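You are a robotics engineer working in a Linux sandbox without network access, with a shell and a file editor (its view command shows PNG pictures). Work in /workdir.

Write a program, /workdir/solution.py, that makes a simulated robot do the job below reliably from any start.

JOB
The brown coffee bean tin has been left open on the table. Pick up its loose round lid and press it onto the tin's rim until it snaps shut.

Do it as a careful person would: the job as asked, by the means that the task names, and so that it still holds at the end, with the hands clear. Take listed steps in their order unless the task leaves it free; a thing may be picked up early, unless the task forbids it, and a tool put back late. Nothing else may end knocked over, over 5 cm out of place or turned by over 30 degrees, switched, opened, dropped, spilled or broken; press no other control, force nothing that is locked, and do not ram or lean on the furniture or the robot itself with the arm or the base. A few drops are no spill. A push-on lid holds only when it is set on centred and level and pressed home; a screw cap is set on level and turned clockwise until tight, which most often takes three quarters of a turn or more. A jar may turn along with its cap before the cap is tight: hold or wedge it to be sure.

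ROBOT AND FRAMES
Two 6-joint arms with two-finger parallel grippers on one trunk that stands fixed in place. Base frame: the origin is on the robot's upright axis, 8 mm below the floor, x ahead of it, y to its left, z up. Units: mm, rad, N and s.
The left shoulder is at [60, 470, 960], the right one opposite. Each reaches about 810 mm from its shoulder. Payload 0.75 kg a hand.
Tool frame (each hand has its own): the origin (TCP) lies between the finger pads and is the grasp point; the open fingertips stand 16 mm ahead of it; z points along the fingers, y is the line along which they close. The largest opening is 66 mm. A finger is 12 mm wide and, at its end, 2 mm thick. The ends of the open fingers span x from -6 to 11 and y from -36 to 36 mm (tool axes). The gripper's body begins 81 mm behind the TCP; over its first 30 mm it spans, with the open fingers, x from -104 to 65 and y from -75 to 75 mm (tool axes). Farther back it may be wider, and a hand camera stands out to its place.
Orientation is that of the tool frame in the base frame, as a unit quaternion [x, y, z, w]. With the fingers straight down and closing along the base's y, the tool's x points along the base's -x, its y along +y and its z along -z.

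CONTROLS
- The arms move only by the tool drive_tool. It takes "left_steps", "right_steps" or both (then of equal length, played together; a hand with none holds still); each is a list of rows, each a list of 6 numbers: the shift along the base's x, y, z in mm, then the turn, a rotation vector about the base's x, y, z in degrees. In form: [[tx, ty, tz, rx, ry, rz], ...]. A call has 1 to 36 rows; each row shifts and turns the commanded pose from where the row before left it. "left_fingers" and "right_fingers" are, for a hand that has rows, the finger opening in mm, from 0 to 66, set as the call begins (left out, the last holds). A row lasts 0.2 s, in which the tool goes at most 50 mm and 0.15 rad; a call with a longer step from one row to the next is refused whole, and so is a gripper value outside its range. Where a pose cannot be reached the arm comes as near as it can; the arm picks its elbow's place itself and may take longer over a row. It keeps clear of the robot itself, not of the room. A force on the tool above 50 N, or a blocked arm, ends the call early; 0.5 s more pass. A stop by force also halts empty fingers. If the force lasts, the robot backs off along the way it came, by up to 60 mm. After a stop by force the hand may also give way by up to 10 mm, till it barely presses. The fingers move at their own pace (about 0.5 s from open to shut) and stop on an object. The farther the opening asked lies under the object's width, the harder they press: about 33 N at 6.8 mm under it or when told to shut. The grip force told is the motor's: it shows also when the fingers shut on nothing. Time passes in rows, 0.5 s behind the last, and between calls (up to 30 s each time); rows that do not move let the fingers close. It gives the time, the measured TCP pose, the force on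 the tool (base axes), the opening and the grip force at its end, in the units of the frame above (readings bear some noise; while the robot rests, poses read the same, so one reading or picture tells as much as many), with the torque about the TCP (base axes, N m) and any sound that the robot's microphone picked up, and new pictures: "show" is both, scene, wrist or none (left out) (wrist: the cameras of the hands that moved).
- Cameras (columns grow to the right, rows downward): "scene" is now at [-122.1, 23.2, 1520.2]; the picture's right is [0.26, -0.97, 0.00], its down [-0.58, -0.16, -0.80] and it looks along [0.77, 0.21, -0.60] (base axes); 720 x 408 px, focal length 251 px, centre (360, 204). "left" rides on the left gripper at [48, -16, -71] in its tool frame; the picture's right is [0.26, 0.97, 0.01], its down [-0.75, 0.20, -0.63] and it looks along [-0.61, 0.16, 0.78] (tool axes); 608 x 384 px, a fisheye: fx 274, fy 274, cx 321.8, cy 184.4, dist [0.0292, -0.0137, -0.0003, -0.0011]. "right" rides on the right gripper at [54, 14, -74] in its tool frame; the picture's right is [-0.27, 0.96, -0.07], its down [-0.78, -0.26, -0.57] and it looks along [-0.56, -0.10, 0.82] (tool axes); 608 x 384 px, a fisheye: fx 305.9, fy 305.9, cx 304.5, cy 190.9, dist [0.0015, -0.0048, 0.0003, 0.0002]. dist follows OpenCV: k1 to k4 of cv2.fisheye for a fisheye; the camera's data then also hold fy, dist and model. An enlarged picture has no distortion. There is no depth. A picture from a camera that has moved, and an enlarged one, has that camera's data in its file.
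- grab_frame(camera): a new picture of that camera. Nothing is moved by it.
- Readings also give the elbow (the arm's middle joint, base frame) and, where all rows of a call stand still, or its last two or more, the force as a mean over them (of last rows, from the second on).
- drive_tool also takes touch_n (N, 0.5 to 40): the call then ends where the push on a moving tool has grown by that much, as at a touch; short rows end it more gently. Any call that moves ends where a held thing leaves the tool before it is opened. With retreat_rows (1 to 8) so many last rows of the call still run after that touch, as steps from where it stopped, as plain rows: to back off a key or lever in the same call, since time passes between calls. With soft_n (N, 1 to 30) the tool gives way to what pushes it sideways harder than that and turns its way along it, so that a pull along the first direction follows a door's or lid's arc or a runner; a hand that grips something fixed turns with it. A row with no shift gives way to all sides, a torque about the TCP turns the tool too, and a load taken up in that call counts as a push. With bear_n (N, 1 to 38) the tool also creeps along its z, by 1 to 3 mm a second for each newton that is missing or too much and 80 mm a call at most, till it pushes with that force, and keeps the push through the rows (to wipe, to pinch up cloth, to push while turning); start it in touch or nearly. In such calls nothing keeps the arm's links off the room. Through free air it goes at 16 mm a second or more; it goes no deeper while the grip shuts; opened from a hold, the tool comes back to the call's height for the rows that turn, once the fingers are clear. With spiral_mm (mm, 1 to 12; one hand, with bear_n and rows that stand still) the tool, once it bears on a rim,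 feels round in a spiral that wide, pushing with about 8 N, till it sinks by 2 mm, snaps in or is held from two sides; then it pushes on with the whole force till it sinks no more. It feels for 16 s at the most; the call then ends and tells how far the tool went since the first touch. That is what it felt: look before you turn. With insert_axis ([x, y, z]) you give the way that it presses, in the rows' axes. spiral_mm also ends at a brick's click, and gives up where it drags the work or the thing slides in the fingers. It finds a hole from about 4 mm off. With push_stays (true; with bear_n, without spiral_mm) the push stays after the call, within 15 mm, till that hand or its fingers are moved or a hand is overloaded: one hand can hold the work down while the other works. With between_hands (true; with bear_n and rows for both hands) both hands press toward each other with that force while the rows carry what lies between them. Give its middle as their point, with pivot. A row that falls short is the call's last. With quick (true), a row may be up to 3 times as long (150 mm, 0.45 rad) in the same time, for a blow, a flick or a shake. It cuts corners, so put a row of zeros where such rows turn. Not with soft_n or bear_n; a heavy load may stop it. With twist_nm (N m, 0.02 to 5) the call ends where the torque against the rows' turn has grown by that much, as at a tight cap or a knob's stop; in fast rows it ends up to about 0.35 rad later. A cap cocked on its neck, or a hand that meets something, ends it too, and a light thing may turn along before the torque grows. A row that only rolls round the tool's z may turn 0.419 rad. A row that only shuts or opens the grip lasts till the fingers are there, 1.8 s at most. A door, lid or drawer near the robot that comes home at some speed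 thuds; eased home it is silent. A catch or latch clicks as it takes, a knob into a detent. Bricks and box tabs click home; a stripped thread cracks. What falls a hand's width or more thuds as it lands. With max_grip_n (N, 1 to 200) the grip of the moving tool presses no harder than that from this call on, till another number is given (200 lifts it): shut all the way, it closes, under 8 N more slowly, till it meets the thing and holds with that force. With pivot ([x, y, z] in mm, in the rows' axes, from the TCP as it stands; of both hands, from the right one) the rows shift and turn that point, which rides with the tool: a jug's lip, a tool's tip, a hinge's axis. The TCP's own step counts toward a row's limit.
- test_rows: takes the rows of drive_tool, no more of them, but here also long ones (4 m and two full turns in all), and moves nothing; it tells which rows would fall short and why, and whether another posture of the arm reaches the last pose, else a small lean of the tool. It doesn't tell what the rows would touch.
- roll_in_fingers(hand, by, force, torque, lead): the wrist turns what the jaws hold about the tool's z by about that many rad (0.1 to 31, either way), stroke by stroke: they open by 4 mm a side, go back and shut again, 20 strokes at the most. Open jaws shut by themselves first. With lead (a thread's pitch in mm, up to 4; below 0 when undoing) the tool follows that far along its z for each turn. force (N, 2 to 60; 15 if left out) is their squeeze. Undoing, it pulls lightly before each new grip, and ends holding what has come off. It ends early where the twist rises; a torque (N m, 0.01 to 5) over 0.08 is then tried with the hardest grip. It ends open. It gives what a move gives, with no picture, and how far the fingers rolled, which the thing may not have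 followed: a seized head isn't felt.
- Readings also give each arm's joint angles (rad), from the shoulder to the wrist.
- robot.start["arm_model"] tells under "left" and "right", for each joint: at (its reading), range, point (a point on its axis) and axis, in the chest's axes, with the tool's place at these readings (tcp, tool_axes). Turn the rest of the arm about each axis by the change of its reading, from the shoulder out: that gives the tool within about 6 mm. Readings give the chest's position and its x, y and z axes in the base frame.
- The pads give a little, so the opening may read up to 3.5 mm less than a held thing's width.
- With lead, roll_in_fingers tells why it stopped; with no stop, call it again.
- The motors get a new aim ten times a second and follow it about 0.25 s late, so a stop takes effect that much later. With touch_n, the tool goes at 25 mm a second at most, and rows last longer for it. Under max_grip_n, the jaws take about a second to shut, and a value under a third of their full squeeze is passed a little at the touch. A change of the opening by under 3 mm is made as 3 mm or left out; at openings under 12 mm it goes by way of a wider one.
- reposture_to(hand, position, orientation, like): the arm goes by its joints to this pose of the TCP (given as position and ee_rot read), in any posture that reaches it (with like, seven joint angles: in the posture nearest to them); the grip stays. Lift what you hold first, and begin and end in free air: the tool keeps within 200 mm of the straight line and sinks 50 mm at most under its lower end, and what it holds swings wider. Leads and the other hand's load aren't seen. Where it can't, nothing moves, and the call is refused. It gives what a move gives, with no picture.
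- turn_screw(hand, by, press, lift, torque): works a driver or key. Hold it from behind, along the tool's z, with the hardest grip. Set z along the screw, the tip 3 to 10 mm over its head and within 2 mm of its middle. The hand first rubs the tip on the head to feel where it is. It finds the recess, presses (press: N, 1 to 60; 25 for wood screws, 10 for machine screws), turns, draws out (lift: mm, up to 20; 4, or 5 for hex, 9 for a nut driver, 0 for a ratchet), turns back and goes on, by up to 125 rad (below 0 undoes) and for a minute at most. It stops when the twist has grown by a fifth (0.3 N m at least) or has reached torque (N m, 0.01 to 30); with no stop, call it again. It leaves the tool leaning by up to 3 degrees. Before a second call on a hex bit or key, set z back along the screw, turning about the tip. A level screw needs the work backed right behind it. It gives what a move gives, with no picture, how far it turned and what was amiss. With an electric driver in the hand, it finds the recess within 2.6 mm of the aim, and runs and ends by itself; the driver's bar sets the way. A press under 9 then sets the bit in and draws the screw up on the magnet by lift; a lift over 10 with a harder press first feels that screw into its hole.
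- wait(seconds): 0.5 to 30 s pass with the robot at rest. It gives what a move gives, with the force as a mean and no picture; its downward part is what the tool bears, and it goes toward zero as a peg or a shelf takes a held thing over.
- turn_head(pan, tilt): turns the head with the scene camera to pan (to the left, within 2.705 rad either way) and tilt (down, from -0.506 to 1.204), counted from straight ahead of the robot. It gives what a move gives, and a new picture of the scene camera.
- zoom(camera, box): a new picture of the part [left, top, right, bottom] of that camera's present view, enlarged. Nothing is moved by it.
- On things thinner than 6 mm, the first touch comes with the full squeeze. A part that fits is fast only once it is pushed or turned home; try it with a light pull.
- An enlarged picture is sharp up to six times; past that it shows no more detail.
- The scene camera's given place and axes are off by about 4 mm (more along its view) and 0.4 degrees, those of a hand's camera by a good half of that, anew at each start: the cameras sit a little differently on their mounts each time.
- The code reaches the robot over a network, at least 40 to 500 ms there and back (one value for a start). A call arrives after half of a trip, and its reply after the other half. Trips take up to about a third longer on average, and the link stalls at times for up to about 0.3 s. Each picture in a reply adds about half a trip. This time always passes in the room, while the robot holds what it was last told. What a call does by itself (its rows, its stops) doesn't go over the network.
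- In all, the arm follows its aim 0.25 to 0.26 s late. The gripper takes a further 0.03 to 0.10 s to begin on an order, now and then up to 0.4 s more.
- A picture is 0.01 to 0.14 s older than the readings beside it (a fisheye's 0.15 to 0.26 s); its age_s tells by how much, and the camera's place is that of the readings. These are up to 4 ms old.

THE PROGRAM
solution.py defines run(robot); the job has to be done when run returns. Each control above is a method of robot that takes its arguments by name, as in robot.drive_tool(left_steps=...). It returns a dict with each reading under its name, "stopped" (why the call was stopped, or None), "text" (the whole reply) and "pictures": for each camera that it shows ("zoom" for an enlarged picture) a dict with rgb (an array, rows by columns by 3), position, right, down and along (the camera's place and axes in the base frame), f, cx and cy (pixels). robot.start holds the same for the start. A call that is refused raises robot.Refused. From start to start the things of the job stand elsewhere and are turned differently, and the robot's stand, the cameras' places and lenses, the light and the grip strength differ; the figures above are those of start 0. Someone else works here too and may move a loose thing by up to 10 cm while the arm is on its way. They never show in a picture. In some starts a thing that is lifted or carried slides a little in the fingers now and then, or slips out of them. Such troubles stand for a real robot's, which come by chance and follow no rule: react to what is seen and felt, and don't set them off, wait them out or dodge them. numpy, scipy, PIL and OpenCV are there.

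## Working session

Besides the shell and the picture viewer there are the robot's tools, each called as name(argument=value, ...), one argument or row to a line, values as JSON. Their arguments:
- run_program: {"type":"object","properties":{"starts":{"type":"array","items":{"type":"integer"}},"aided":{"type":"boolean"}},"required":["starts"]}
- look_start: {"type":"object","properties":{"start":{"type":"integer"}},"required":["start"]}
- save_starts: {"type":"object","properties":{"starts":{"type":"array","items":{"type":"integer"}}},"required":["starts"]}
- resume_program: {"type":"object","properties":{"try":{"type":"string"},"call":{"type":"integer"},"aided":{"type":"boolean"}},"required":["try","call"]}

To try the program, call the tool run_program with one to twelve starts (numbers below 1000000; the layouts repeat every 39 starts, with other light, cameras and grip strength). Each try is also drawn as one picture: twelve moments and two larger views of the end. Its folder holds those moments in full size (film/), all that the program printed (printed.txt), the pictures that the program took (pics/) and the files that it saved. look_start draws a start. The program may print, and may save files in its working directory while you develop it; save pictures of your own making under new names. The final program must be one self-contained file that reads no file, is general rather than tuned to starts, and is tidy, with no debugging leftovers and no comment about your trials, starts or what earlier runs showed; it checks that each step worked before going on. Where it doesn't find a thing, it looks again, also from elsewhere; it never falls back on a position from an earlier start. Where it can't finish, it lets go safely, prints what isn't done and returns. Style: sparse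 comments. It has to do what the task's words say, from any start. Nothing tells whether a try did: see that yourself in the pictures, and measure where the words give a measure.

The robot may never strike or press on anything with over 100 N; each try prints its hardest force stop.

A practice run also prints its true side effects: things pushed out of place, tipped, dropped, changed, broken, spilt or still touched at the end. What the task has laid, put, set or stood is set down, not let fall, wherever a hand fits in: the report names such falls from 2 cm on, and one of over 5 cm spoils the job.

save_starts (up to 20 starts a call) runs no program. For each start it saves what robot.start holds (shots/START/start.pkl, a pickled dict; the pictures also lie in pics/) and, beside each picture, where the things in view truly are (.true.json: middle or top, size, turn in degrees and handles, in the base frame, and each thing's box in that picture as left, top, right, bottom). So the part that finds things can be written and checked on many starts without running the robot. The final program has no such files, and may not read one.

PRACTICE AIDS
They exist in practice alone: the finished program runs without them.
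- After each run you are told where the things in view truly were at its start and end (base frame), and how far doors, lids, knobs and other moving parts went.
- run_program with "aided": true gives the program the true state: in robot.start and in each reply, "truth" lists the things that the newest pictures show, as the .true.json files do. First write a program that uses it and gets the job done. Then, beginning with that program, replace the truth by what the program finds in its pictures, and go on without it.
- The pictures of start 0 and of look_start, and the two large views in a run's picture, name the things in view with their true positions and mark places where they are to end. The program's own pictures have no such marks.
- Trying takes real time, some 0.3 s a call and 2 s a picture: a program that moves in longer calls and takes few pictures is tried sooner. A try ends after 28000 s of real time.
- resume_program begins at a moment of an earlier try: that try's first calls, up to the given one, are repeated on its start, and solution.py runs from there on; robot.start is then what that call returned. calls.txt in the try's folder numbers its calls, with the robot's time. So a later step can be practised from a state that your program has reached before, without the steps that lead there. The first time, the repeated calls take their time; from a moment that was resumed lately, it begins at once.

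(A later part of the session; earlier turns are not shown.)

```bash
cd /workdir && sed -n 980,1424p solution.py
```

```text
        opening = max(arm.opening, fingers or 0)
        arm.follow(self.route(arm, goal, opening), fingers=fingers, free=arm.aim_known)

    def rest(self, arm):
        """Take the arm out of the way; with the lid in hand, only straight up, till the head sees under it."""
        if arm.load:
            arm.grip(0, 3)
        if arm.opening < JAWS_EMPTY:
            arm.load = None
        if arm.load:
            arm.go(np.r_[arm.p[:2], self.tin.p[2] + (180 if self.setbacks < 2 else 260)], free=arm.aim_known)
        elif np.abs(arm.q - arm.zero - arm.rest).max() > 0.1:
            self.travel(arm, arm.rest + arm.zero)
        if not arm.aim_known:
            arm.settle()
        arm.set_zero(arm.level_zero if arm.load else np.zeros(6))

    def look_closely(self, drum, shift, hide=None):
        view = self.scene_view(drum.hull(), 16)
        return fit(view, drum, shift, hidden=hide and hide.cover(view, 3))

    def confirm(self, drum, hide=None):
        now = self.look_closely(drum, [15, 15, 0], hide)
        expect(now.seen < 0.3 or now.support < 0.6 or norm(now.p - drum.p) < 7, "things have been moved")

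    def survey(self):
        """Find the tin and, unless a hand has it, the lid."""
        holding = any(arm.load for arm in self.arms)
        tin_found = False
        for pan in (0.0, 0.35, -0.35):
            wide = self.wide_view(pan)
            close = self.spot_tin(wide)
            if close is None:
                continue
            tin_found = True
            self.lid = None if holding else self.spot_lid_on_tin(close) or find_lid(wide, self.tin)
            self.spot_surroundings(wide)
            if self.edge and (holding or self.lid):
                return
        expect(tin_found, "the brown tin is not in sight")
        expect(self.edge, "the table's edge is not in sight")
        self.lid = self.lid or self.look_behind_tin()

    def spot_tin(self, wide):
        """Note where the tin is and give the close picture of it, or None."""
        looks = [self.look_at_tin(self.tin)] if self.tin else []
        if not looks or looks[0][0].support < 0.65:
            guess = find_tin(wide)
            looks += [self.look_at_tin(guess)] if guess else []
        tin, view = max(looks, key=lambda look: look[0].support, default=(None, None))
        if tin is None or tin.support < 0.45:
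            return None
        self.tin = tin
        return view

    def look_at_tin(self, guess):
        """The tin's height is taken from the first look, when no lid is on it."""
        view = self.scene_view(guess.hull(), 16)
        if self.tin is None:
            return best_fit(view, guess, 8), view
        place = view.on_level(view.project(guess.p - 60 * UP), self.tin.p[2] - 60) + 60 * UP
        return fit_tin_body(view, self.tin.moved(place - self.tin.p), [10, 10, 0]), view

    def spot_lid_on_tin(self, view):
        lid = find_lid_on_tin(view, self.tin)
        brown, uneven = face_colour(view, lid, view.blind)
        return lid if lid.support > 0.5 and brown > 0.8 and uneven < 0.33 else None

    def spot_surroundings(self, view):
        hidden = np.any([view.blind] + [drum.cover(view, 6) for drum in (self.tin, self.lid) if drum], axis=0)
        self.edge = self.edge or find_edge(view, (self.lid or self.tin).p, self.tin.p[2] - self.tin.height, hidden)
        if self.edge:
            self.others = find_other_tins(view, self.tin, self.edge, hidden)

    def look_behind_tin(self):
        away = unit(flat(self.tin.p - self.head.p))
        for beyond, aside in ((70, 0), (30, 90), (30, -90)):
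            above = self.tin.p + beyond * away + aside * np.cross(UP, away) + 40 * UP
            plan = self.plan_touch([above], [0 * UP])[1]
            if plan is None:
                continue
            arm, q, _ = plan
            self.travel(arm, q, fingers=0)
            view = self.hand_view(arm)
            self.rest(arm)
            tin = fit(view, self.tin, 14, 3 * DEG)
            lid = find_lid(view, tin, 2 * DEG)
            if lid:
                return Drum(self.tin.p + flat(lid.p - tin.p) + (lid.height - tin.height) * UP, lid.radius, lid.height)
        raise Setback("the lid is not in sight")

    def check_camera(self, arm):
        """Where the fingers did not stand out in the hand's picture, look again with the table behind them."""
        edge = self.edge
        R = np.column_stack([-edge.inward, edge.along, -UP])
        for share in (0.5, 0.3, 0.7):
            place = self.tin.p + share * flat(arm.shoulder - self.tin.p) + 90 * UP
            q = self.hardship(arm, [place - (edge.depth(place) + 45) * edge.inward], R, JAWS_OPEN)[1]
            if arm.lens_support < 0.9 and q is not None:
                self.travel(arm, q, fingers=JAWS_OPEN)
                arm.mount_camera(self.hand_picture(arm))
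        self.rest(arm)

    def sight(self, arm, what, guess, shift, find):
        """Find a thing with the hand's camera, from farther off if need be. Gives the picture too."""
        # A thing that is still far off after the head has looked again is put down to the arm's own error.
        allowed = 12 + (2.5 + min(self.setbacks, 3)) * shift
        for least, move in ((0.65, None), (0.6, 15 * UP - 20 * arm.R[:, 2]), (0.5, 10 * UP - 15 * arm.R[:, 0])):
            if move is not None:
                arm.shift(move)
            view = self.hand_view(arm)
            found = find(view)
            if found.support > least and found.seen > 0.25 and norm(found.p - guess.p) < allowed:
                return view, found
        raise Setback(f"the {what} is not where it was")

    def see_lid(self, arm, lid, shift):
        def find(view):
            return best_fit(view, lid, shift, 3 * DEG, self.tin.cover(view, 5))

        return self.sight(arm, "lid", lid, shift, find)

    def see_open_tin(self, arm, tin, shift):
        def find(view):
            hidden = arm.load.held_at(arm.p, arm.R).cover(view, 5)
            # The label's edge can pass for the mouth's, so one fit starts from the bare silhouette.
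            bare = best_fit(view, Drum(tin.p, tin.radius, tin.height, tin.R), shift, 3 * DEG, hidden)
            fits = [best_fit(view, OpenTin(guess.p, tin.radius, tin.height, guess.R), slack, tilt, hidden)
                    for guess, slack, tilt in ((tin, shift, 3 * DEG), (bare, 2, DEG))]
            return max(fits, key=lambda pose: pose.support)

        self.check_hold(arm)
        return arm.calibrate(self.sight(arm, "tin", tin, shift, find)[1], self.tin)

    def see_top(self, arm, lid, shift):
        seen = self.sight(arm, "lid", lid, shift, lambda view: best_fit(view, lid, shift, 3 * DEG))[1]
        return arm.calibrate(seen, self.lid)

    def touch(self, arm, p):
        """Let the fingertips down on what lies at about p, till they bear on it lightly."""
        arm.go(p + 9 * UP, step=6)
        while arm.p[2] > p[2] - 14:
            before = arm.p[2]
            arm.go(np.r_[p[:2], before - 1], step=0.6, push=-3 * UP)
            if before - arm.p[2] < 1:
                return
        raise Setback("the fingers met nothing")

    def drag(self, arm, p, move):
        """Draw the lid along with the fingertips set on top of it."""
        self.touch(arm, p)
        end = arm.p + move
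        arm.go(arm.p, push=-5 * UP)
        arm.go(end, step=4, push=2 * unit(move) - 5 * UP)
        arm.go(arm.p + 8 * UP, step=3, free=False)

    def shove(self, arm, lid, move):
        """Push the lid along with the fingertips let down behind its rim."""
        way = unit(move)
        tips = WEDGE @ arm.R.T
        level = tips[:, 2].min() + 7.5
        tips = tips[tips[:, 2] < level]
        front = np.average(tips, axis=0, weights=np.exp(tips @ way / 2))
        p = lid.p + lid.radius * (lid.axis @ way * UP - way) - np.r_[front[:2], level]
        arm.go([p - 14 * way + 35 * UP, p - 14 * way], step=6)
        arm.go(p + move, step=3, free=False)
        arm.shift(15 * UP - 8 * way, step=5)

    def slide(self, spot):
        """Move the lid over the table to the spot, or a stroke nearer to it."""
        arm, q, offset = self.plan_slide(spot)[1]
        R = arm.pose(q)[1]
        self.travel(arm, q, fingers=0)
        lid = arm.calibrate(self.see_lid(arm, self.lid, 14)[1], self.lid)
        on_top = (0 if offset is None else offset) - TIP * R[:, 2]
        arm.go(lid.p + on_top + 40 * UP, R)
        view, lid = self.see_lid(arm, lid, 4)
        guess = self.edge.moved(lid.p - self.lid.p).moved(0, turn_between(UP, lid.axis), lid.p)
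        edge = fit(view, guess, [8, 8, 0], yaw=2 * DEG, hidden=lid.cover(view, 3) | self.tin.cover(view, 5))
        if edge.support < 0.5 or guess.depth(lid.p) > 110:
            edge = guess
        move = flat(spot - self.lid.p) - (edge.depth(lid.p) - self.edge.depth(self.lid.p)) * self.edge.inward
        if offset is None:
            move *= min(1, 60 / norm(move))
            self.shove(arm, lid, move)
        else:
            move -= 45 * unit(move) * (norm(move) > 130)
            self.drag(arm, lid.p + on_top, move)
        arm.go(lid.p + move + on_top + 40 * UP)
        try:
            slid = self.see_lid(arm, lid.moved(move), 6)[1]
        except Setback:
            self.slippery = True
            raise
        self.slippery |= norm(flat(lid.p + move - slid.p)) > 5 + 0.25 * norm(move)
        self.rest(arm)
        now = self.look_closely(self.lid.moved(move), [8, 8, 1], self.tin)
        error = self.edge.depth(now.p) - edge.depth(slid.p)
        if now.support > 0.6 and abs(error) < 10:
            self.edge = self.edge.moved(error * self.edge.inward)

    def pick(self, arm, q):
        """Take the lid by its faces where it juts out over the table's edge."""
        R = arm.pose(q)[1]
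        self.travel(arm, q, fingers=JAWS_READY)
        self.confirm(self.lid, self.tin)
        lid = arm.calibrate(self.see_lid(arm, self.lid, 14)[1], self.lid)
        arm.go(self.grasp_places(lid, R)[1], R)
        lid = arm.calibrate(self.see_lid(arm, lid, 3)[1], self.lid)
        ready, around, grip, lifted = np.add(self.grasp_places(lid, R)[2:], self.deeper * R[:, 2])
        arm.go(ready, R, step=6)
        arm.go(around, step=5)
        arm.go(grip, step=5)
        if norm(arm.p - grip) > 7:
            self.deeper = max(self.deeper - 4, -8)
            arm.go(arm.p + ready - around, step=5, free=False)
            raise Setback("the fingers caught on the table")
        arm.grip(0, 3)
        if arm.opening < JAWS_EMPTY:
            self.deeper = min(self.deeper + 1.5, 4.5)
            arm.go(lifted, step=6)
            raise Setback("the fingers missed the lid")
        level = attitude(bearing(R[:, 2]), 0, np.sign(R[2, 1]))
        held = level.T @ rot([np.pi * self.upturned, 0, 0])
        arm.load = Drum(flat(lid.p - around) @ level + lid.height / 2 * held[:, 2], lid.radius, lid.height, held)
        inward = (LEDGE + 10 - self.edge.depth(self.lid.p)) * self.edge.inward
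        arm.level_zero, self.setbacks = arm.zero, 0
        self.way_back = arm.line(arm.q, lifted, R, 6)[-1], grip + inward, around + inward, ready
        arm.go(lifted, step=6)

    def put_back(self, arm):
        lifted, grip, around, ready = self.way_back
        if arm.opening < SKIRT_HOLD:
            return self.lay_on_back(arm, around + 70 * self.edge.inward)
        arm.set_zero(arm.level_zero)
        self.travel(arm, lifted)
        arm.go(grip, step=6, free=False)
        arm.load = None
        arm.go(around, step=4, fingers=JAWS_READY + 6)
        arm.go(ready - 10 * unit(flat(arm.R[:, 2])), step=5)

    def lay_on_back(self, arm, middle):
        """Set down a lid that hangs by its skirt; with the fingers pointing down it lies upside down."""
        arm.load = Drum([0, -arm.sign * LID_RADIUS, TIP + LID_HEIGHT / 2], LID_RADIUS, LID_HEIGHT)
        for dip, skew in product(np.array([85, 70, 55, 40]) * DEG, (0, 0.7, -0.7)):
            ahead = heading(bearing(middle - arm.shoulder) + skew)
            R = attitude(bearing(ahead), dip, arm.sign)
            p = middle + LID_RADIUS * (ahead + 2 * np.cos(dip) * UP) - TIP * R[:, 2]
            q = self.hardship(arm, [p + 60 * UP, p], R, 16, table=False)[1]
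            if q is not None:
                break
        expect(q is not None, "there is no room to set the lid down")
        self.travel(arm, q)
        arm.go(p, step=5, free=False)
        arm.load = None
        arm.grip(16, 3)
        arm.shift(-40 * R[:, 2], step=5)

    def check_hold(self, arm):
        expect(arm.opening > JAWS_EMPTY, "the lid slipped out of the fingers")
        if arm.opening < (FLAT_HOLD if self.regrips < 3 else SKIRT_HOLD):
            self.regrips += 1
            self.deeper -= 2.5
            self.put_back(arm)
            raise Setback("the lid hung askew in the fingers")

    def lay_place(self, R, load, tin):
        """Where the tool has the lid just over the rim and the lower fingertip at the tin's wall, and the way in."""
        corners = np.array([[-4, 0, 16], [9, 0, 16]]) @ R.T - load.height / 2 * np.sign(R[2, 1]) * R[:, 1]
        tip = corners.mean(0)
        inward = unit(flat(R @ load.p - tip))
        return tin.p - tip - (tin.radius + np.ptp(corners @ inward) / 2) * inward - 3.5 * UP, inward

    def aim_lid(self, arm, R, tin):
        """The same, set right by where the head sees the held lid: it can swivel and droop in the fingers."""
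        p, held = arm.p + self.tin.p - tin.p, arm.R
        guess = arm.load.held_at(p, held)
        pad = p + TIP * held[:, 2] + guess.height / 2 * guess.axis
        view = self.scene_view(np.vstack([self.tin.hull(), guess.ring(1.5)]), 10, hide_loads=False)
        for droop in np.outer([0, 20 * DEG], np.cross(UP, held[:, 2])):
            lid = best_fit(view, guess.moved(0, droop, pad), [7, 7, 1], 3 * DEG, self.tin.cover(view, 2))
            if lid.seen < 0.2:
                return self.lay_place(R, arm.load, tin)
            if lid.support > 0.8:
                break
        else:
            raise Setback("the lid has shifted in the fingers")
        ray = unit(lid.p - view.p)
        lid = lid.moved((pad - lid.p) @ lid.axis / (ray @ lid.axis) * ray)
        load = lid.moved(-p, rotvec(held.T), p)
        place, inward = self.lay_place(R, load, tin)
        short = (tin.p - place - R @ load.p) @ inward
        return place + np.clip((short - LAY_SHORT) / 2, -3, 3) * inward, inward

    def ease(self, arm):
        """Where the rim holds the hand up, stop bearing on it."""
        goal = arm.pose(arm.goal)[0]
        if arm.p[2] > goal[2] + 2.5:
            arm.go(np.r_[goal[:2], arm.p[2] + 1.5], step=2, free=False)

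    def lay(self, arm):
        """Set the lid on the rim a little short of the middle, so that the lower finger comes free, and seat it."""
        self.check_hold(arm)
        side = np.sign(arm.load.axis[1])
        plan = self.plan_lay(arm, side)[1]
        expect(plan, "the tin is out of reach")
        q, R = plan
        ahead = unit(flat(R[:, 2]))
        self.travel(arm, q)
        self.confirm(self.tin)
        tin = self.see_open_tin(arm, self.tin, 14)
        arm.go(tin.p - (tin.radius + 26) * ahead - 5 * R[:, 0] + 42 * UP, R)
        tin = self.see_open_tin(arm, tin, 4)
        place, inward = self.lay_place(R, arm.load, tin)
        arm.go(place - 7 * inward + 16 * UP, R, step=6)
        self.check_hold(arm)
        place, inward = self.aim_lid(arm, R, tin)
        arm.go([place - 7 * inward + 12 * UP, place - 7 * inward], step=3, free=False)
        self.ease(arm)
        arm.shift(7 * inward, step=2, free=False)
        self.ease(arm)
        arm.grip(LID_HEIGHT + 6)
        arm.shift(-3 * ahead, fingers=40, free=False)
        arm.shift(-27 * ahead, step=5)
        arm.grip(0, 3)
        expect(arm.opening < JAWS_EMPTY, "the lid stayed in the fingers")
        arm.load, self.nudges = None, 0
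        if side == arm.sign:
            arm.level_zero = arm.zero
        arm.shift(10 * UP - 30 * ahead, R=attitude(bearing(ahead), 3 * DEG, side))
        self.seat(arm, tin.p - self.tin.p)

    def seat(self, arm, drift):
        """Push the side of the lid that juts out toward the tin, till the lid drops over the rim.

        The drift is how far from the head's figures the arm finds things here.
        """
        for overrun in (3, 5.5, 8):
            view = self.scene_view(self.tin.hull(), 16)
            tin = fit_tin_body(view, self.tin, [5, 5, 0])
            expect(tin.support > 0.4, "the tin is not where it was")
            self.tin = tin
            lid = self.spot_lid_on_tin(view)
            expect(lid, "the lid is not on the tin")
            out = unit(jut(lid, tin))
            if norm(jut(lid, tin)) < SEATED or out @ arm.R[:, 2] > -0.2:
                return
            # The fingertips follow the skirt, which rises as the lid nears its seat.
            reach = max(norm(flat(lid.p - tin.p)), 10) + 12
            way = [tin.p + drift + (lid.radius + NOSE_RADIUS + gap) * out - low * UP - arm.R @ NOSE
                   for gap, low in ((reach, 0.45 * reach + 2), (15, 8.5), (-overrun, 4.5))]
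            arm.go([way[0] + 8 * out, way[0]], step=8)
            arm.go(way[1:], step=2.5, free=False)
            arm.go([way[-1] + 15 * out, way[-1] + 15 * out - 50 * arm.R[:, 2] + 10 * UP], step=7)

    def hover(self, arm, q, offset):
        """Bring the shut fingers over the lid on the tin. Gives the lid as seen there, and the place to touch it."""
        R = arm.pose(q)[1]
        on_top = offset - TIP * R[:, 2] - 2 * R[:, 0]
        self.travel(arm, q, fingers=0)
        lid = self.see_top(arm, self.lid, 14)
        arm.go(lid.p + on_top + 35 * UP, R)
        lid = self.see_top(arm, lid, 4)
        return lid, lid.p + on_top

    def straighten(self):
        """Bring a lid that lies askew onto its seat, from above."""
        self.nudges += 1
        out = unit(jut(self.lid, self.tin))
        move = -(norm(flat(self.lid.p - self.tin.p)) + 2 * self.nudges) * out
        plan = self.plan_touch([self.lid.p, self.lid.p + (self.lid.radius + 30) * out], [0 * UP], tin=False)[1]
        if plan:
            self.shove(plan[0], self.hover(*plan)[0], move)
        else:
            plan = self.plan_press()
            self.drag(plan[0], self.hover(*plan)[1], move)

    def press(self):
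        """Press on the lid's middle, harder and harder till it snaps, and once more after a light snap."""
        arm, q, offset = self.plan_press()
        p = self.hover(arm, q, offset)[1]
        self.touch(arm, p)
        self.nudges = 0
        for force in (6, 9, 12, 15, 18, 22, 26, 30, 33, 36, 39, 42):
            snapped = self.snapped
            arm.go(np.r_[p[:2], arm.p[2]], push=-force * UP)
            if snapped or self.snapped and force > 22 or norm(arm.read("force")) > 45:
                break
        for share in (0.6, 0.2):
            arm.go(np.r_[p[:2], arm.p[2]], push=-share * force * UP)
        arm.go(arm.p + 15 * UP, step=3, free=False)

    def advance(self):
        """Look with the hands clear, then take the step that is due. Tells whether the tin is shut."""
        for arm in self.arms:
            self.rest(arm)
        holder = next((arm for arm in self.arms if arm.load), None)
        if holder and self.setbacks > 3:
            self.put_back(holder)
            return False
        self.survey()
        while self.unchecked:
            self.check_camera(self.unchecked.pop())
        if holder:
            self.lay(holder)
        elif self.lid.p[2] < self.tin.p[2] - 50:
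            view = self.scene_view(self.lid.hull(), 16)
            self.sounds, self.upturned = [], shows_hollow(view, self.lid, view.blind | self.tin.cover(view, 3))
            plan = self.edge.depth(self.lid.p) < LEDGE + 11 and self.plan_grasp([(0, self.lid.p)])
            if plan:
                self.pick(*plan[1:])
                self.lay(plan[1])
            else:
                self.slide(self.next_spot())
        elif self.snapped:
            return True
        elif norm(jut(self.lid, self.tin)) > SEATED and self.nudges < 3:
            self.straighten()
        else:
            self.press()
        return False

    def run(self):
        trouble = "the lid has not snapped"
        for _ in range(30):
            try:
                if self.advance():
                    print("The lid has snapped shut on the tin.")
                    return
                self.setbacks = 0
            except Setback as setback:
                trouble = setback
                self.setbacks += 1
                if self.setbacks == 10:
                    break
        for arm in self.arms:
            with suppress(Setback):
                if arm.load and arm.opening > JAWS_EMPTY:
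                    self.put_back(arm)
                self.rest(arm)
        print(f"Not done: the tin is not shut; {trouble}.")


def run(robot):
    Job(robot).run()
```

run_program(
  starts=[92001,92002,92003,92004,92005,92006,92007,92008,92009,92010,92011,92012],
)

```text
start 92001: the program ran to its end; ended at 151 s after 77 calls; force stops 0; side effects: none; picture: runs/081_start92001/film.png
truly, at the start (base frame, mm): kenya bean tin middle [528.0, -124.0, 786.0], turned -10.0 degrees; lid middle [517.0, 74.0, 734.0], turned -26.0 degrees; lid middle [656.0, 231.0, 841.0], turned -133.0 degrees; brazil bean tin middle [656.0, 231.0, 786.0], turned -133.0 degrees
truly, at the end (base frame, mm): kenya bean tin middle [538.0, -117.0, 786.0], turned -10.0 degrees
The lid has snapped shut on the tin.

start 92002: the program ran to its end; ended at 154 s after 72 calls; force stops 0; side effects: none; picture: runs/081_start92002/film.png
truly, at the start (base frame, mm): kenya bean tin middle [552.0, -267.0, 773.0], turned -158.0 degrees; table wiping cloth middle [556.0, -513.0, 716.0], its own corners [[428.0, -419.0, 716.0], [459.0, -634.0, 716.0], [677.0, -604.0, 716.0], [646.0, -388.0, 716.0]], 100% lying open; lid middle [438.0, -21.0, 721.0], turned -136.0 degrees
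truly, at the end (base frame, mm): kenya bean tin middle [557.0, -268.0, 773.0], turned -156.0 degrees; lid middle [557.0, -268.0, 828.0], turned 161.0 degrees; table wiping cloth middle [556.0, -513.0, 716.0], its own corners [[428.0, -419.0, 716.0], [459.0, -634.0, 716.0], [677.0, -604.0, 716.0], [646.0, -388.0, 716.0]], 100% lying open
The lid has snapped shut on the tin.

start 92003: the program ran to its end; ended at 152 s after 80 calls; force stops 0; side effects: none; picture: runs/081_start92003/film.png
truly, at the start (base frame, mm): kenya bean tin middle [504.0, -212.0, 787.0], turned -99.0 degrees; lid middle [491.0, -17.0, 735.0], turned -79.0 degrees; table wiping cloth middle [531.0, -522.0, 730.0], its own corners [[418.0, -411.0, 730.0], [418.0, -629.0, 730.0], [638.0, -629.0, 730.0], [638.0, -411.0, 730.0]], 100% lying open
truly, at the end (base frame, mm): kenya bean tin middle [507.0, -211.0, 787.0], turned -99.0 degrees; lid middle [507.0, -211.0, 842.0], turned -68.0 degrees; table wiping cloth middle [531.0, -522.0, 730.0], its own corners [[418.0, -411.0, 730.0], [418.0, -629.0, 730.0], [638.0, -629.0, 730.0], [638.0, -411.0, 730.0]], 100% lying open
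The lid has snapped shut on the tin.

start 92004: the program ran to its end; ended at 156 s after 82 calls; force stops 0; side effects: none; picture: runs/081_start92004/film.png
truly, at the start (base frame, mm): kenya bean tin middle [474.0, -204.0, 778.0], turned -78.0 degrees; lid middle [502.0, -32.0, 726.0], turned -129.0 degrees; lid middle [669.0, 194.0, 833.0], turned -88.0 degrees; brazil bean tin middle [669.0, 194.0, 778.0], turned -88.0 degrees
truly, at the end (base frame, mm): kenya bean tin middle [484.0, -199.0, 778.0], turned -75.0 degrees; lid middle [484.0, -199.0, 833.0], turned -105.0 degrees; table wiping cloth middle [540.0, -541.0, 720.0], its own corners [[425.0, -430.0, 721.0], [428.0, -648.0, 721.0], [647.0, -647.0, 721.0], [646.0, -429.0, 721.0]], 100% lying open
The lid has snapped shut on the tin.

start 92005: the program ran to its end; ended at 156 s after 79 calls; force stops 0; side effects: none; picture: runs/081_start92005/film.png
truly, at the start (base frame, mm): kenya bean tin middle [442.0, -218.0, 777.0], turned 72.0 degrees; lid middle [433.0, -19.0, 725.0], turned -92.0 degrees; table wiping cloth middle [554.0, -503.0, 720.0], its own corners [[425.0, -410.0, 720.0], [458.0, -626.0, 720.0], [676.0, -593.0, 720.0], [643.0, -378.0, 720.0]], 100% lying open; lid middle [628.0, 216.0, 832.0], turned -69.0 degrees; brazil bean tin middle [628.0, 216.0, 777.0], turned -69.0 degrees; cutlery tub middle [772.0, -172.0, 758.0], turned -142.0 degrees
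truly, at the end (base frame, mm): kenya bean tin middle [434.0, -266.0, 777.0], turned 66.0 degrees; lid middle [434.0, -266.0, 832.0], turned -82.0 degrees; table wiping cloth middle [554.0, -503.0, 720.0], its own corners [[425.0, -410.0, 720.0], [458.0, -626.0, 720.0], [676.0, -593.0, 720.0], [643.0, -378.0, 720.0]], 100% lying open
The lid has snapped shut on the tin.

start 92006: the program ran to its end; ended at 160 s after 77 calls; force stops 0; side effects: none; picture: runs/081_start92006/film.png
truly, at the start (base frame, mm): kenya bean tin middle [558.0, -135.0, 776.0], turned 118.0 degrees; lid middle [430.0, 80.0, 724.0], turned -128.0 degrees; table wiping cloth middle [583.0, -402.0, 719.0], its own corners [[447.0, -320.0, 719.0], [497.0, -532.0, 719.0], [711.0, -483.0, 719.0], [662.0, -271.0, 719.0]], 100% lying open; lid middle [657.0, 311.0, 831.0], turned -67.0 degrees
truly, at the end (base frame, mm): kenya bean tin middle [569.0, -133.0, 776.0], turned 121.0 degrees
The lid has snapped shut on the tin.

start 92007: the program ran to its end; ended at 154 s after 78 calls; force stops 0; side effects: none; picture: runs/081_start92007/film.png
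truly, at the start (base frame, mm): kenya bean tin middle [567.0, -196.0, 780.0], turned -19.0 degrees; lid middle [444.0, 11.0, 728.0], turned -104.0 degrees; lid middle [628.0, 220.0, 835.0], turned -124.0 degrees; brazil bean tin middle [628.0, 220.0, 780.0], turned -124.0 degrees; table wiping cloth middle [564.0, -499.0, 723.0], its own corners [[435.0, -405.0, 723.0], [467.0, -621.0, 723.0], [685.0, -590.0, 723.0], [653.0, -374.0, 723.0]], 100% lying open
truly, at the end (base frame, mm): kenya bean tin middle [573.0, -196.0, 780.0], turned -18.0 degrees; table wiping cloth middle [564.0, -499.0, 723.0], its own corners [[435.0, -405.0, 723.0], [467.0, -621.0, 723.0], [685.0, -590.0, 723.0], [653.0, -374.0, 723.0]], 100% lying open
The lid has snapped shut on the tin.

start 92008: the program ran to its end; ended at 155 s after 77 calls; force stops 0; side effects: none; picture: runs/081_start92008/film.png
truly, at the start (base frame, mm): kenya bean tin middle [475.0, -265.0, 773.0], turned 50.0 degrees; table wiping cloth middle [596.0, -462.0, 715.0], its own corners [[473.0, -362.0, 715.0], [493.0, -579.0, 715.0], [712.0, -560.0, 715.0], [693.0, -343.0, 715.0]], 100% lying open; lid middle [507.0, 35.0, 721.0], turned -57.0 degrees; lid middle [671.0, 92.0, 828.0], turned -149.0 degrees; brazil bean tin middle [671.0, 92.0, 773.0], turned -149.0 degrees
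truly, at the end (base frame, mm): kenya bean tin middle [477.0, -261.0, 773.0], turned 49.0 degrees; lid middle [477.0, -261.0, 828.0], turned -31.0 degrees
The lid has snapped shut on the tin.

start 92009: the program ran to its end; ended at 151 s after 76 calls; force stops 0; side effects: none; picture: runs/081_start92009/film.png
truly, at the start (base frame, mm): kenya bean tin middle [622.0, -239.0, 781.0], turned 82.0 degrees; lid middle [526.0, 61.0, 729.0], turned -96.0 degrees; lid middle [648.0, 222.0, 836.0], turned -50.0 degrees; table wiping cloth middle [666.0, -425.0, 724.0], its own corners [[531.0, -340.0, 724.0], [578.0, -553.0, 724.0], [793.0, -507.0, 724.0], [747.0, -294.0, 724.0]], 100% lying open; brazil bean tin middle [648.0, 222.0, 781.0], turned -50.0 degrees
truly, at the end (base frame, mm): kenya bean tin middle [625.0, -236.0, 781.0], turned 79.0 degrees
The lid has snapped shut on the tin.

start 92010: the program ran to its end; ended at 153 s after 78 calls; force stops 0; side effects: none; picture: runs/081_start92010/film.png
truly, at the start (base frame, mm): kenya bean tin middle [650.0, -208.0, 785.0], turned 0.0 degrees; table wiping cloth middle [597.0, -484.0, 727.0], its own corners [[476.0, -381.0, 727.0], [492.0, -599.0, 727.0], [711.0, -584.0, 727.0], [696.0, -367.0, 727.0]], 100% lying open; lid middle [512.0, 31.0, 733.0], turned -92.0 degrees
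truly, at the end (base frame, mm): kenya bean tin middle [658.0, -206.0, 785.0], turned 4.0 degrees
The lid has snapped shut on the tin.

start 92011: the program ran to its end; ended at 143 s after 78 calls; force stops 0; side effects: none; picture: runs/081_start92011/film.png
truly, at the start (base frame, mm): kenya bean tin middle [556.0, -215.0, 776.0], turned -33.0 degrees; lid middle [517.0, 34.0, 724.0], turned -93.0 degrees; table wiping cloth middle [646.0, -451.0, 718.0], its own corners [[515.0, -362.0, 719.0], [554.0, -576.0, 719.0], [771.0, -537.0, 719.0], [731.0, -323.0, 719.0]], 100% lying open; lid middle [661.0, 206.0, 831.0], turned -30.0 degrees; brazil bean tin middle [661.0, 206.0, 776.0], turned -30.0 degrees
truly, at the end (base frame, mm): kenya bean tin middle [562.0, -209.0, 776.0], turned -33.0 degrees; lid middle [562.0, -209.0, 831.0], turned -106.0 degrees
The lid has snapped shut on the tin.

start 92012: the program ran to its end; ended at 473 s after 201 calls; force stops 0; side effects: kenya tin/cap on the floor; picture: runs/081_start92012/film.png
truly, at the start (base frame, mm): kenya bean tin middle [542.0, -214.0, 781.0], turned -99.0 degrees; lid middle [482.0, 98.0, 729.0], turned -141.0 degrees; table wiping cloth middle [586.0, -404.0, 724.0], its own corners [[458.0, -310.0, 724.0], [489.0, -526.0, 724.0], [707.0, -496.0, 724.0], [676.0, -280.0, 724.0]], 100% lying open; lid middle [632.0, 231.0, 836.0], turned -35.0 degrees
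truly, at the end (base frame, mm): kenya bean tin middle [542.0, -214.0, 781.0], turned -99.0 degrees
Not done: the tin is not shut; the lid is not in sight.
```

```bash
cd /workdir; head -c 9000 runs/081_start92012/calls.txt | cut -c1-200; ls runs/081_start92012/pics | head -60; cat mont.py; cat mk.sh
```

```text
1 3.7 s drive_tool
2 4.6 s reposture_to
3 7.0 s drive_tool
4 7.8 s reposture_to
5 8.9 s turn_head
6 9.0 s zoom
7 12.2 s zoom
8 15.8 s zoom
9 21.3 s drive_tool
10 21.4 s grab_frame
11 23.9 s drive_tool
12 24.0 s grab_frame
13 26.7 s drive_tool
14 28.2 s drive_tool
15 30.1 s drive_tool
16 31.6 s drive_tool
17 32.9 s drive_tool
18 37.3 s drive_tool
19 38.9 s drive_tool
20 40.5 s drive_tool
21 40.6 s grab_frame
22 48.2 s drive_tool
23 48.3 s zoom
24 48.6 s zoom
25 48.7 s zoom
26 51.9 s zoom
27 57.9 s drive_tool
28 58.0 s zoom
29 58.3 s grab_frame
30 60.3 s drive_tool
31 60.4 s grab_frame
32 62.5 s drive_tool
33 64.6 s drive_tool
34 66.8 s drive_tool
35 68.2 s drive_tool
36 70.4 s drive_tool
37 73.0 s drive_tool
38 74.2 s drive_tool
39 79.9 s drive_tool
40 80.7 s reposture_to
41 80.8 s zoom
42 80.9 s zoom
43 85.3 s turn_head
44 85.4 s zoom
45 85.6 s zoom
46 90.0 s turn_head
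47 90.2 s zoom
48 90.3 s zoom
49 98.0 s drive_tool
50 98.0 s grab_frame
51 102.3 s drive_tool
52 107.2 s drive_tool
53 107.3 s grab_frame
54 111.6 s drive_tool
55 116.1 s drive_tool
56 116.2 s grab_frame
57 120.5 s drive_tool
58 122.3 s turn_head
59 122.4 s zoom
60 122.5 s zoom
61 126.9 s turn_head
62 127.0 s zoom
63 127.2 s zoom
64 131.8 s turn_head
65 132.0 s zoom
66 132.1 s zoom
67 139.8 s drive_tool
68 139.8 s grab_frame
69 144.1 s drive_tool
70 148.4 s drive_tool
71 148.5 s grab_frame
72 152.4 s drive_tool
73 156.9 s drive_tool
74 156.9 s grab_frame
75 161.2 s drive_tool
76 162.8 s turn_head
77 163.0 s zoom
78 163.1 s zoom
79 167.5 s turn_head
80 167.6 s zoom
81 167.8 s zoom
82 172.3 s turn_head
83 172.4 s zoom
84 172.6 s zoom
85 181.9 s drive_tool
86 182.0 s grab_frame
87 188.1 s drive_tool
88 193.8 s drive_tool
89 193.9 s grab_frame
90 199.4 s drive_tool
91 204.7 s drive_tool
92 204.8 s grab_frame
93 209.9 s drive_tool
94 211.7 s turn_head
95 211.8 s zoom
96 212.0 s zoom
97 216.2 s turn_head
98 216.4 s zoom
99 216.5 s zoom
100 221.2 s turn_head
101 221.3 s zoom
102 221.4 s zoom
103 230.9 s drive_tool
104 231.0 s grab_frame
105 237.1 s drive_tool
106 241.3 s drive_tool
107 241.4 s grab_frame
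108 245.3 s drive_tool
109 248.7 s drive_tool
110 248.8 s grab_frame
111 252.1 s drive_tool
112 253.7 s turn_head
113 253.8 s zoom
114 254.0 s zoom
115 258.3 s turn_head
116 258.4 s zoom
117 258.6 s zoom
118 263.0 s turn_head
119 263.1 s zoom
120 263.3 s zoom
121 272.1 s drive_tool
122 272.2 s grab_frame
123 276.5 s drive_tool
124 280.8 s drive_tool
125 280.9 s grab_frame
126 285.0 s drive_tool
127 288.2 s drive_tool
128 288.3 s grab_frame
129 291.4 s drive_tool
130 292.8 s turn_head
131 293.0 s zoom
132 293.1 s zoom
133 297.5 s turn_head
134 297.6 s zoom
135 297.9 s zoom
136 302.4 s turn_head
137 302.5 s zoom
138 302.6 s zoom
139 310.3 s drive_tool
140 310.4 s grab_frame
141 314.6 s drive_tool
142 322.6 s drive_tool
143 322.7 s grab_frame
144 329.2 s drive_tool
145 332.4 s drive_tool
146 332.5 s grab_frame
147 335.6 s drive_tool
148 337.2 s turn_head
149 337.3 s zoom
150 337.5 s zoom
151 341.6 s turn_head
152 341.7 s zoom
153 341.9 s zoom
154 346.2 s turn_head
155 346.3 s zoom
156 346.4 s zoom
157 355.5 s drive_tool
158 355.6 s grab_frame
159 361.1 s drive_tool
160 365.6 s drive_tool
161 365.7 s grab_frame
162 370.0 s drive_tool
163 376.0 s drive_tool
164 376.1 s grab_frame
165 382.1 s drive_tool
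166 383.8 s turn_head
167 383.9 s zoom
168 384.1 s zoom
169 388.4 s turn_head
170 388.6 s zoom
171 388.7 s zoom
172 393.4 s turn_head
173 393.6 s zoom
174 393.7 s zoom
175 402.5 s drive_tool
176 402.6 s grab_frame
177 407.9 s drive_tool
178 414.7 s drive_tool
179 414.8 s grab_frame
180 421.2 s drive_tool
181 425.6 s drive_tool
182 425.7 s grab_frame
183 430.0 s drive_tool
184 431.6 s turn_head
185 431.8 s zoom
186 431.9 s zoom
187 436.2 s turn_head
188 436.4 s zoom
189 436.5 s zoom
190 440.9 s turn_head
191 441.1 s zoom
192 441.2 s zoom
193 448.1 s drive_tool
194 448.2 s grab_frame
195 451.9 s drive_tool
196 457.8 s drive_tool
197 457.9 s grab_frame
198 462.2 s drive_tool
199 467.3 s drive_tool
200 467.4 s grab_frame
201 472.8 s drive_tool
000_left.json
000_left.png
000_right.json
000_right.png
000_scene.json
000_scene.png
006_scene.json
006_scene.png
007_zoom.json
007_zoom.png
008_zoom.json
008_zoom.png
009_zoom.json
009_zoom.png
013_left.json
013_left.png
015_left.json
015_left.png
027_left.json
027_left.png
030_zoom.json
030_zoom.png
031_zoom.json
031_zoom.png
032_zoom.json
032_zoom.png
033_zoom.json
033_zoom.png
036_zoom.json
036_zoom.png
037_right.json
037_right.png
039_right.json
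039_right.png
052_zoom.json
052_zoom.png
053_zoom.json
053_zoom.png
054_scene.json
054_scene.png
055_zoom.json
055_zoom.png
056_zoom.json
056_zoom.png
057_scene.json
057_scene.png
058_zoom.json
058_zoom.png
059_zoom.json
059_zoom.png
062_right.json
062_right.png
066_right.json
066_right.png
070_right.json
070_right.png
072_scene.json
072_scene.png
073_zoom.json
073_zoom.png
import sys,cv2,numpy as np,os
def mont(files,out,cols=2,w=720,h=408):
    ims=[]
    for f in files:
        im=cv2.imread(f) if isinstance(f,str) else f
        s=min(w/im.shape[1],h/im.shape[0]);im=cv2.resize(im,None,fx=s,fy=s,interpolation=cv2.INTER_AREA)[:h,:w]
        c=np.zeros((h,w,3),'u1');c[:im.shape[0],:im.shape[1]]=im
        if isinstance(f,str): cv2.putText(c,'/'.join(f.split('/')[-3::2])[:-4],(3,14),0,.45,(0,255,255),1)
        ims.append(c)
    while len(ims)%cols: ims.append(np.zeros((h,w,3),'u1'))
    cv2.imwrite(out,np.vstack([np.hstack(ims[i:i+cols]) for i in range(0,len(ims),cols)]))
if __name__=='__main__':
    w=int(sys.argv[2]);mont(sys.argv[3:],'/workdir/pics/v.png',int(sys.argv[1]),w,int(w*.6))
cd /workdir
case $1 in
 dbg) cat src/[a-z]_*.py src/dbg.py src/dbg2.py > solution.py;;
 exp) cat src/[a-z]_*.py src/dbg.py src/dbg2.py src/exp.py > solution.py;;
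 *) cat src/[a-z]_*.py | python3 -c "
import sys,re
s=sys.stdin.read()
s=re.sub(r'(?m)^ *self\.note\(.*\n','',s).replace('    def note(self, *what):\n        pass\n\n','')
sys.stdout.write(s)" > solution.py;;
esac
python3 -m py_compile solution.py
```

View /workdir/runs/081_start92012/film.png

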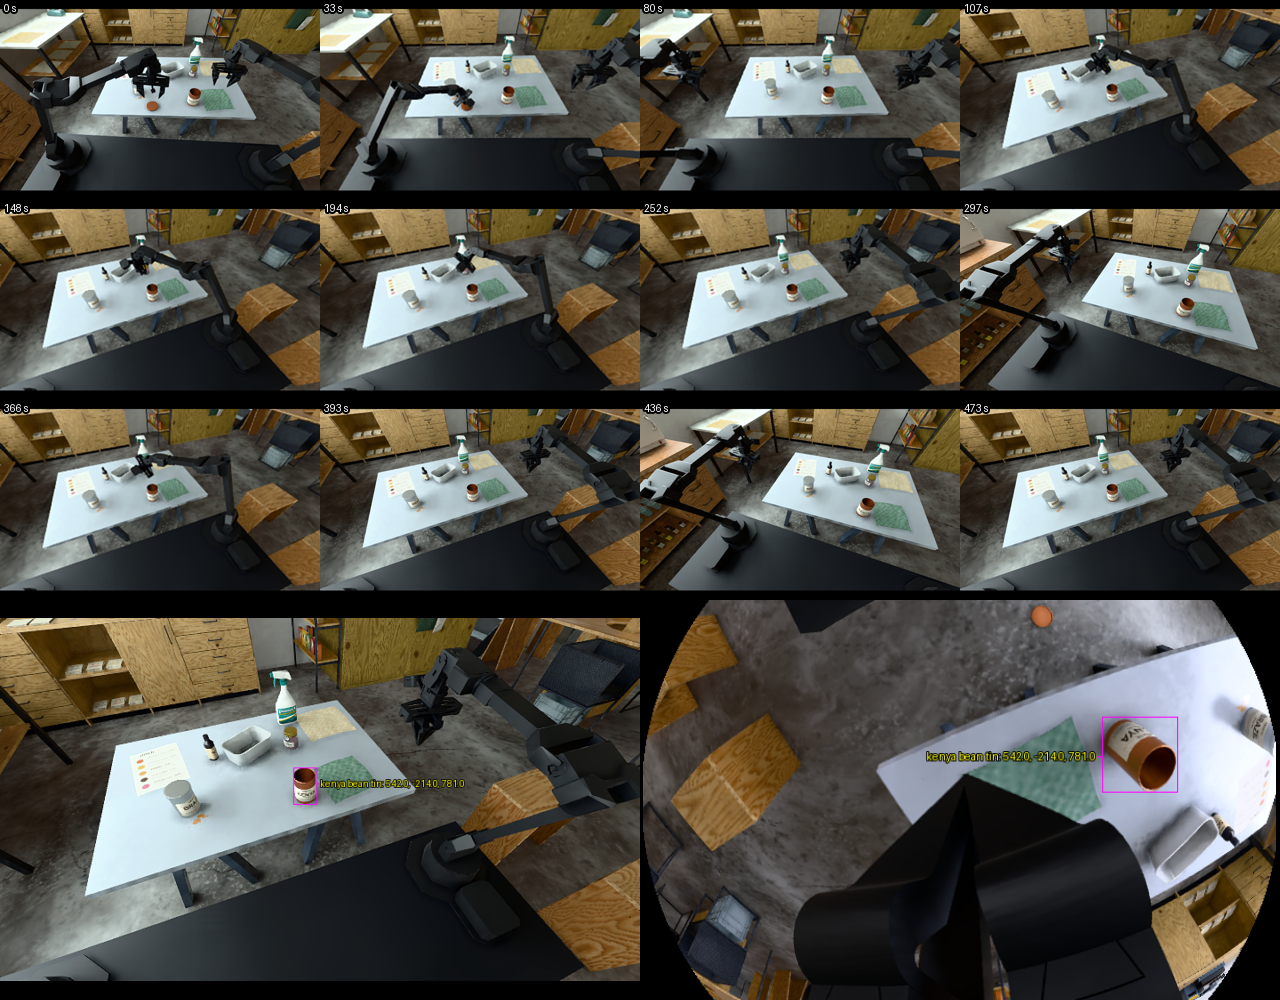

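```bash
cd /workdir && d=runs/081_start92012/pics; python3 mont.py 2 640 $d/033_zoom.png $d/036_zoom.png $d/037_right.png $d/039_right.png $d/052_zoom.png; ls runs/081_start92012; cat runs/081_start92012/printed.txt; cat src/dbg.py src/dbg2.py; cat src/exp.py; cat ed.py rel.py
```

```text
calls.txt
film
film.png
pics
printed.txt
solution.py
Not done: the tin is not shut; the lid is not in sight.

np.set_printoptions(precision=1,suppress=True,linewidth=200)
TR={}
def tr(r):
    for x in r.get('truth',[]):
        if x['name'].startswith('kenya'): TR['tin']=x
        if x['name'].startswith('brazil'): TR['other']=x
    for x in r.get('truth',[]):
        if x['name']=='lid' and max(x['size'])>80:
            if x['centre'][2]>800 and x['tilt']==0 and x['centre'][1]>80 and 'tin' in TR and norm(np.subtract(x['centre'],TR['tin']['centre'])[:2])>70: continue
            TR['lid']=x
    return TR
def extra(r):
    return [l for l in r['text'].split('\n') if l and not l.startswith(('left_','right_','chest','head','time','left j','right j')) and 'of its own' not in l]
def sh(a,tag=''):
    R=a.R;r=a.rig.last
    t=tr(r)
    print(tag,'t',r['time_s'],'p',a.p,'err',a.p-a.pose(a.goal)[0],'dq',(1e3*(a.q-a.goal)).round().astype(int),'dip %.1f'%(-np.degrees(np.arcsin(R[2,2]))),'F',a.read('force').round().astype(int),'w',a.opening,extra(r) or '',[(k,[int(v) for v in t[k]['centre']],t[k]['tilt']) for k in('lid','tin') if k in t])
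def zm(rig,P,w=35):
    cam=View(rig.call('grab_frame',camera='scene')['pictures']['scene']) if not hasattr(rig,'cam') else rig.cam
    tr(rig.last)
    rig.cam=cam
    u,v=cam.project(P)
    return rig.call('zoom',camera='scene',box=[u-w,v-w,u+w,v+w])
def bear(A,pts,M,fs):
    rows=[]
    for P,ff in zip(pts,fs):
        q=A.solve(P,M,A.q);A.goal=q
        lo,hi=A.band(q)
        p,Rr=A.pose(q+lo+(hi-lo)*(A.lean+1)/2+A.strain(q,ff))
        rows.append([*(p-A.aim[0]),*rotvec(Rr@A.aim[1].T)/DEG]);A.aim=p,Rr
    return extra(A.rig.call('drive_tool',**{A.name+'_steps':np.array(rows).tolist()}))

import pickle
def _f(x):
    if isinstance(x,np.ndarray): return '['+' '.join('%.1f'%v for v in x)+']'
    if isinstance(x,(float,np.floating)): return '%.2f'%x
    return str(x)
LOG=open('log.txt','w')
NC=[0]
def _note(self,tag,arm=None,*what):
    t=TR
    s='#%d %s '%(NC[0],tag)
    if arm: s+='%s p%s err%s F%s w%.1f | '%(arm.name[0],_f(arm.p),_f(arm.p-arm.pose(arm.goal)[0]),arm.read('force').round().astype(int),arm.opening)
    s+=' '.join(_f(x) for x in what)+' || '+' '.join('%s%s/%d'%(k,[int(v) for v in t[k]['centre']],t[k]['tilt']) for k in('lid','tin') if k in t)
    print(s,file=LOG,flush=True)
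Job.note=_note
_call=Rig.call
def call(self,name,**k):
    r=_call(self,name,**k);NC[0]+=1;tr(r)
    e=extra(r) if name in('drive_tool','reposture_to') else None
    if e: print('#%d'%NC[0],e,file=LOG,flush=True)
    return r
Rig.call=call
_fit=fit
def fit(view,body,*a,**k):
    b=_fit(view,body,*a,**k)
    if not hasattr(view,'im'): view.im=np.ascontiguousarray(view.rgb[...,::-1].astype('u1'));view.n=NC[0];view.k=0
    view.im[cv2.morphologyEx(view.blind.astype('u1'),cv2.MORPH_GRADIENT,np.ones((2,2)))>0]=(255,0,255)
    c=(0,255,0) if b.support>0.6 else (0,0,255)
    for u in b.trace(view)[1]: cv2.circle(view.im,tuple(int(x) for x in np.clip(u*16,-1e5,1e5)),12,c,-1,cv2.LINE_AA,4)
    cv2.putText(view.im,'%s %.2f %.2f'%(type(b).__name__,b.support,b.seen),(3,34+14*view.k),0,.45,c,1);view.k+=1
    cv2.imwrite('fit%03d.jpg'%view.n,view.im,[cv2.IMWRITE_JPEG_QUALITY,92])
    return b

FL=open('follow.txt','w')
_follow=Arm.follow
def follow(self,path,push=(0,0,0),free=True,**k):
    q0=self.q;b=self.bias.copy()
    _follow(self,path,push,free,**k)
    if free and not np.any(push):
        P=np.vstack([q0,path])
        print(NC[0],self.sign,*[ '%.2f'%(1e3*x) for x in np.r_[self.goal-self.zero,self.goal-q0,P[-1]-P[-2],self.goal-self.q,b[(self.lean>0).astype(int),range(6)],self.lean/1e3]],file=FL,flush=True)
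Arm.follow=follow

def _dump(v,tag,*more):
    pickle.dump((dict(p=v.p,R=v.R,f=v.f,c=v.c,dist=v.dist,size=v.size,blind=np.packbits(v.blind),rgb=cv2.imencode('.png',v.rgb.round().astype('u1'))[1]),dict(TR),[m and (m.p,m.R) for m in more]),open('%s%03d.pkl'%(tag,NC[0]),'wb'))
_flot=find_lid_on_tin
def find_lid_on_tin(view,tin,*a,**k):
    _dump(view,'on',tin)
    return _flot(view,tin,*a,**k)
_sv=Rig.scene_view
def scene_view(self,*a,**k):
    v=_sv(self,*a,**k);_dump(v,'head',self.tin,self.lid,self.edge);return v
Rig.scene_view=scene_view
_bf=best_fit
def best_fit(view,body,shift,tilt=0.0,hidden=None):
    r=_bf(view,body,shift,tilt,hidden)
    if view.dist is not None and body.height>50 or view.dist is None and body.height<50:
        _dump(view,'tin' if body.height>50 else 'held',body,r)
    return r
class Resumed:
    def __init__(s,robot):
        s.r=robot;s.start=dict(robot.start)
        s.start['pictures']={c:robot.grab_frame(camera=c)['pictures'][c] for c in('left','right')}
    def __getattr__(s,n): return getattr(s.r,n)

def run(robot):
    j=Job(Resumed(robot));a=j.arms[1]
    j.tin=Drum([603.814524344241, -141.62300628104572, 837.3262673174639],TIN_RADIUS,TIN_HEIGHT);j.edge=Edge([463.5021299552611, 22.42744121206645, 721.3262673174646],np.array([[0.9934514563531764, -0.11425499494443409, -1.595080875671781e-11], [0.11425499494443409, 0.9934514563531764, 1.3597144055563314e-10], [3.1093793610101944e-13, -1.3690348521629158e-10, 0.9999999999999999]]))
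    a.load=Drum([-1.9,6,52.6],LID_RADIUS,LID_HEIGHT,rot([-np.pi/2,0,0]))
    a.lens.p=np.array([45.8,13.6,-71.4]);a.level_zero=np.array([-1.1,0,-.4,4.5,2.1,2.6])*DEG
    j.unchecked=[]
    j.run()
def sub(f,*pairs):
    s=open(f).read()
    for a,b in pairs:
        assert s.count(a)==1,(f,a,s.count(a))
        s=s.replace(a,b)
    open(f,'w').write(s)
def between(f,a,b,new):
    s=open(f).read();i=s.index(a);j=s.index(b,i) if b else len(s)
    open(f,'w').write(s[:i]+new+s[j:])
A,B,C,D,T=['/workdir/src/'+x+'.py' for x in('a_head','b_vision','c_arm','d_plan','e_task')]
import sys,re,glob
# usage: rel.py run pattern [starts]
run,pat=sys.argv[1:3]
for d in sorted(glob.glob(f'/workdir/runs/{run}_start*'),key=lambda d:int(d.split('start')[1])):
    s=d.split('start')[1]
    if sys.argv[3:] and s not in sys.argv[3:]: continue
    print('==',s)
    for l in open(d+'/log.txt'):
        if not re.search(r'^#\d+ ('+pat+')',l): continue
        l=re.sub(r' F\[[^]]*\]| p\[[^]]*\]','',l.strip());l=re.sub(r' 5[67]\.\d\] (\d\.\d\d)',r'] \1',l)
        m=re.search(r'lid\[(.*?)\]/(\d+) tin\[(.*?)\]/(\d+)',l)
        if m:
            a,b=eval(m[1]),eval(m[3])
            if abs(a[0]-b[0])+abs(a[1]-b[1])<80: l=l[:m.start()]+'d%s/%s t%s/%s'%([x-y for x,y in zip(a,b)],m[2],list(b[:2]),m[4])
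        print(l.replace(', ',' ')[:200])
```

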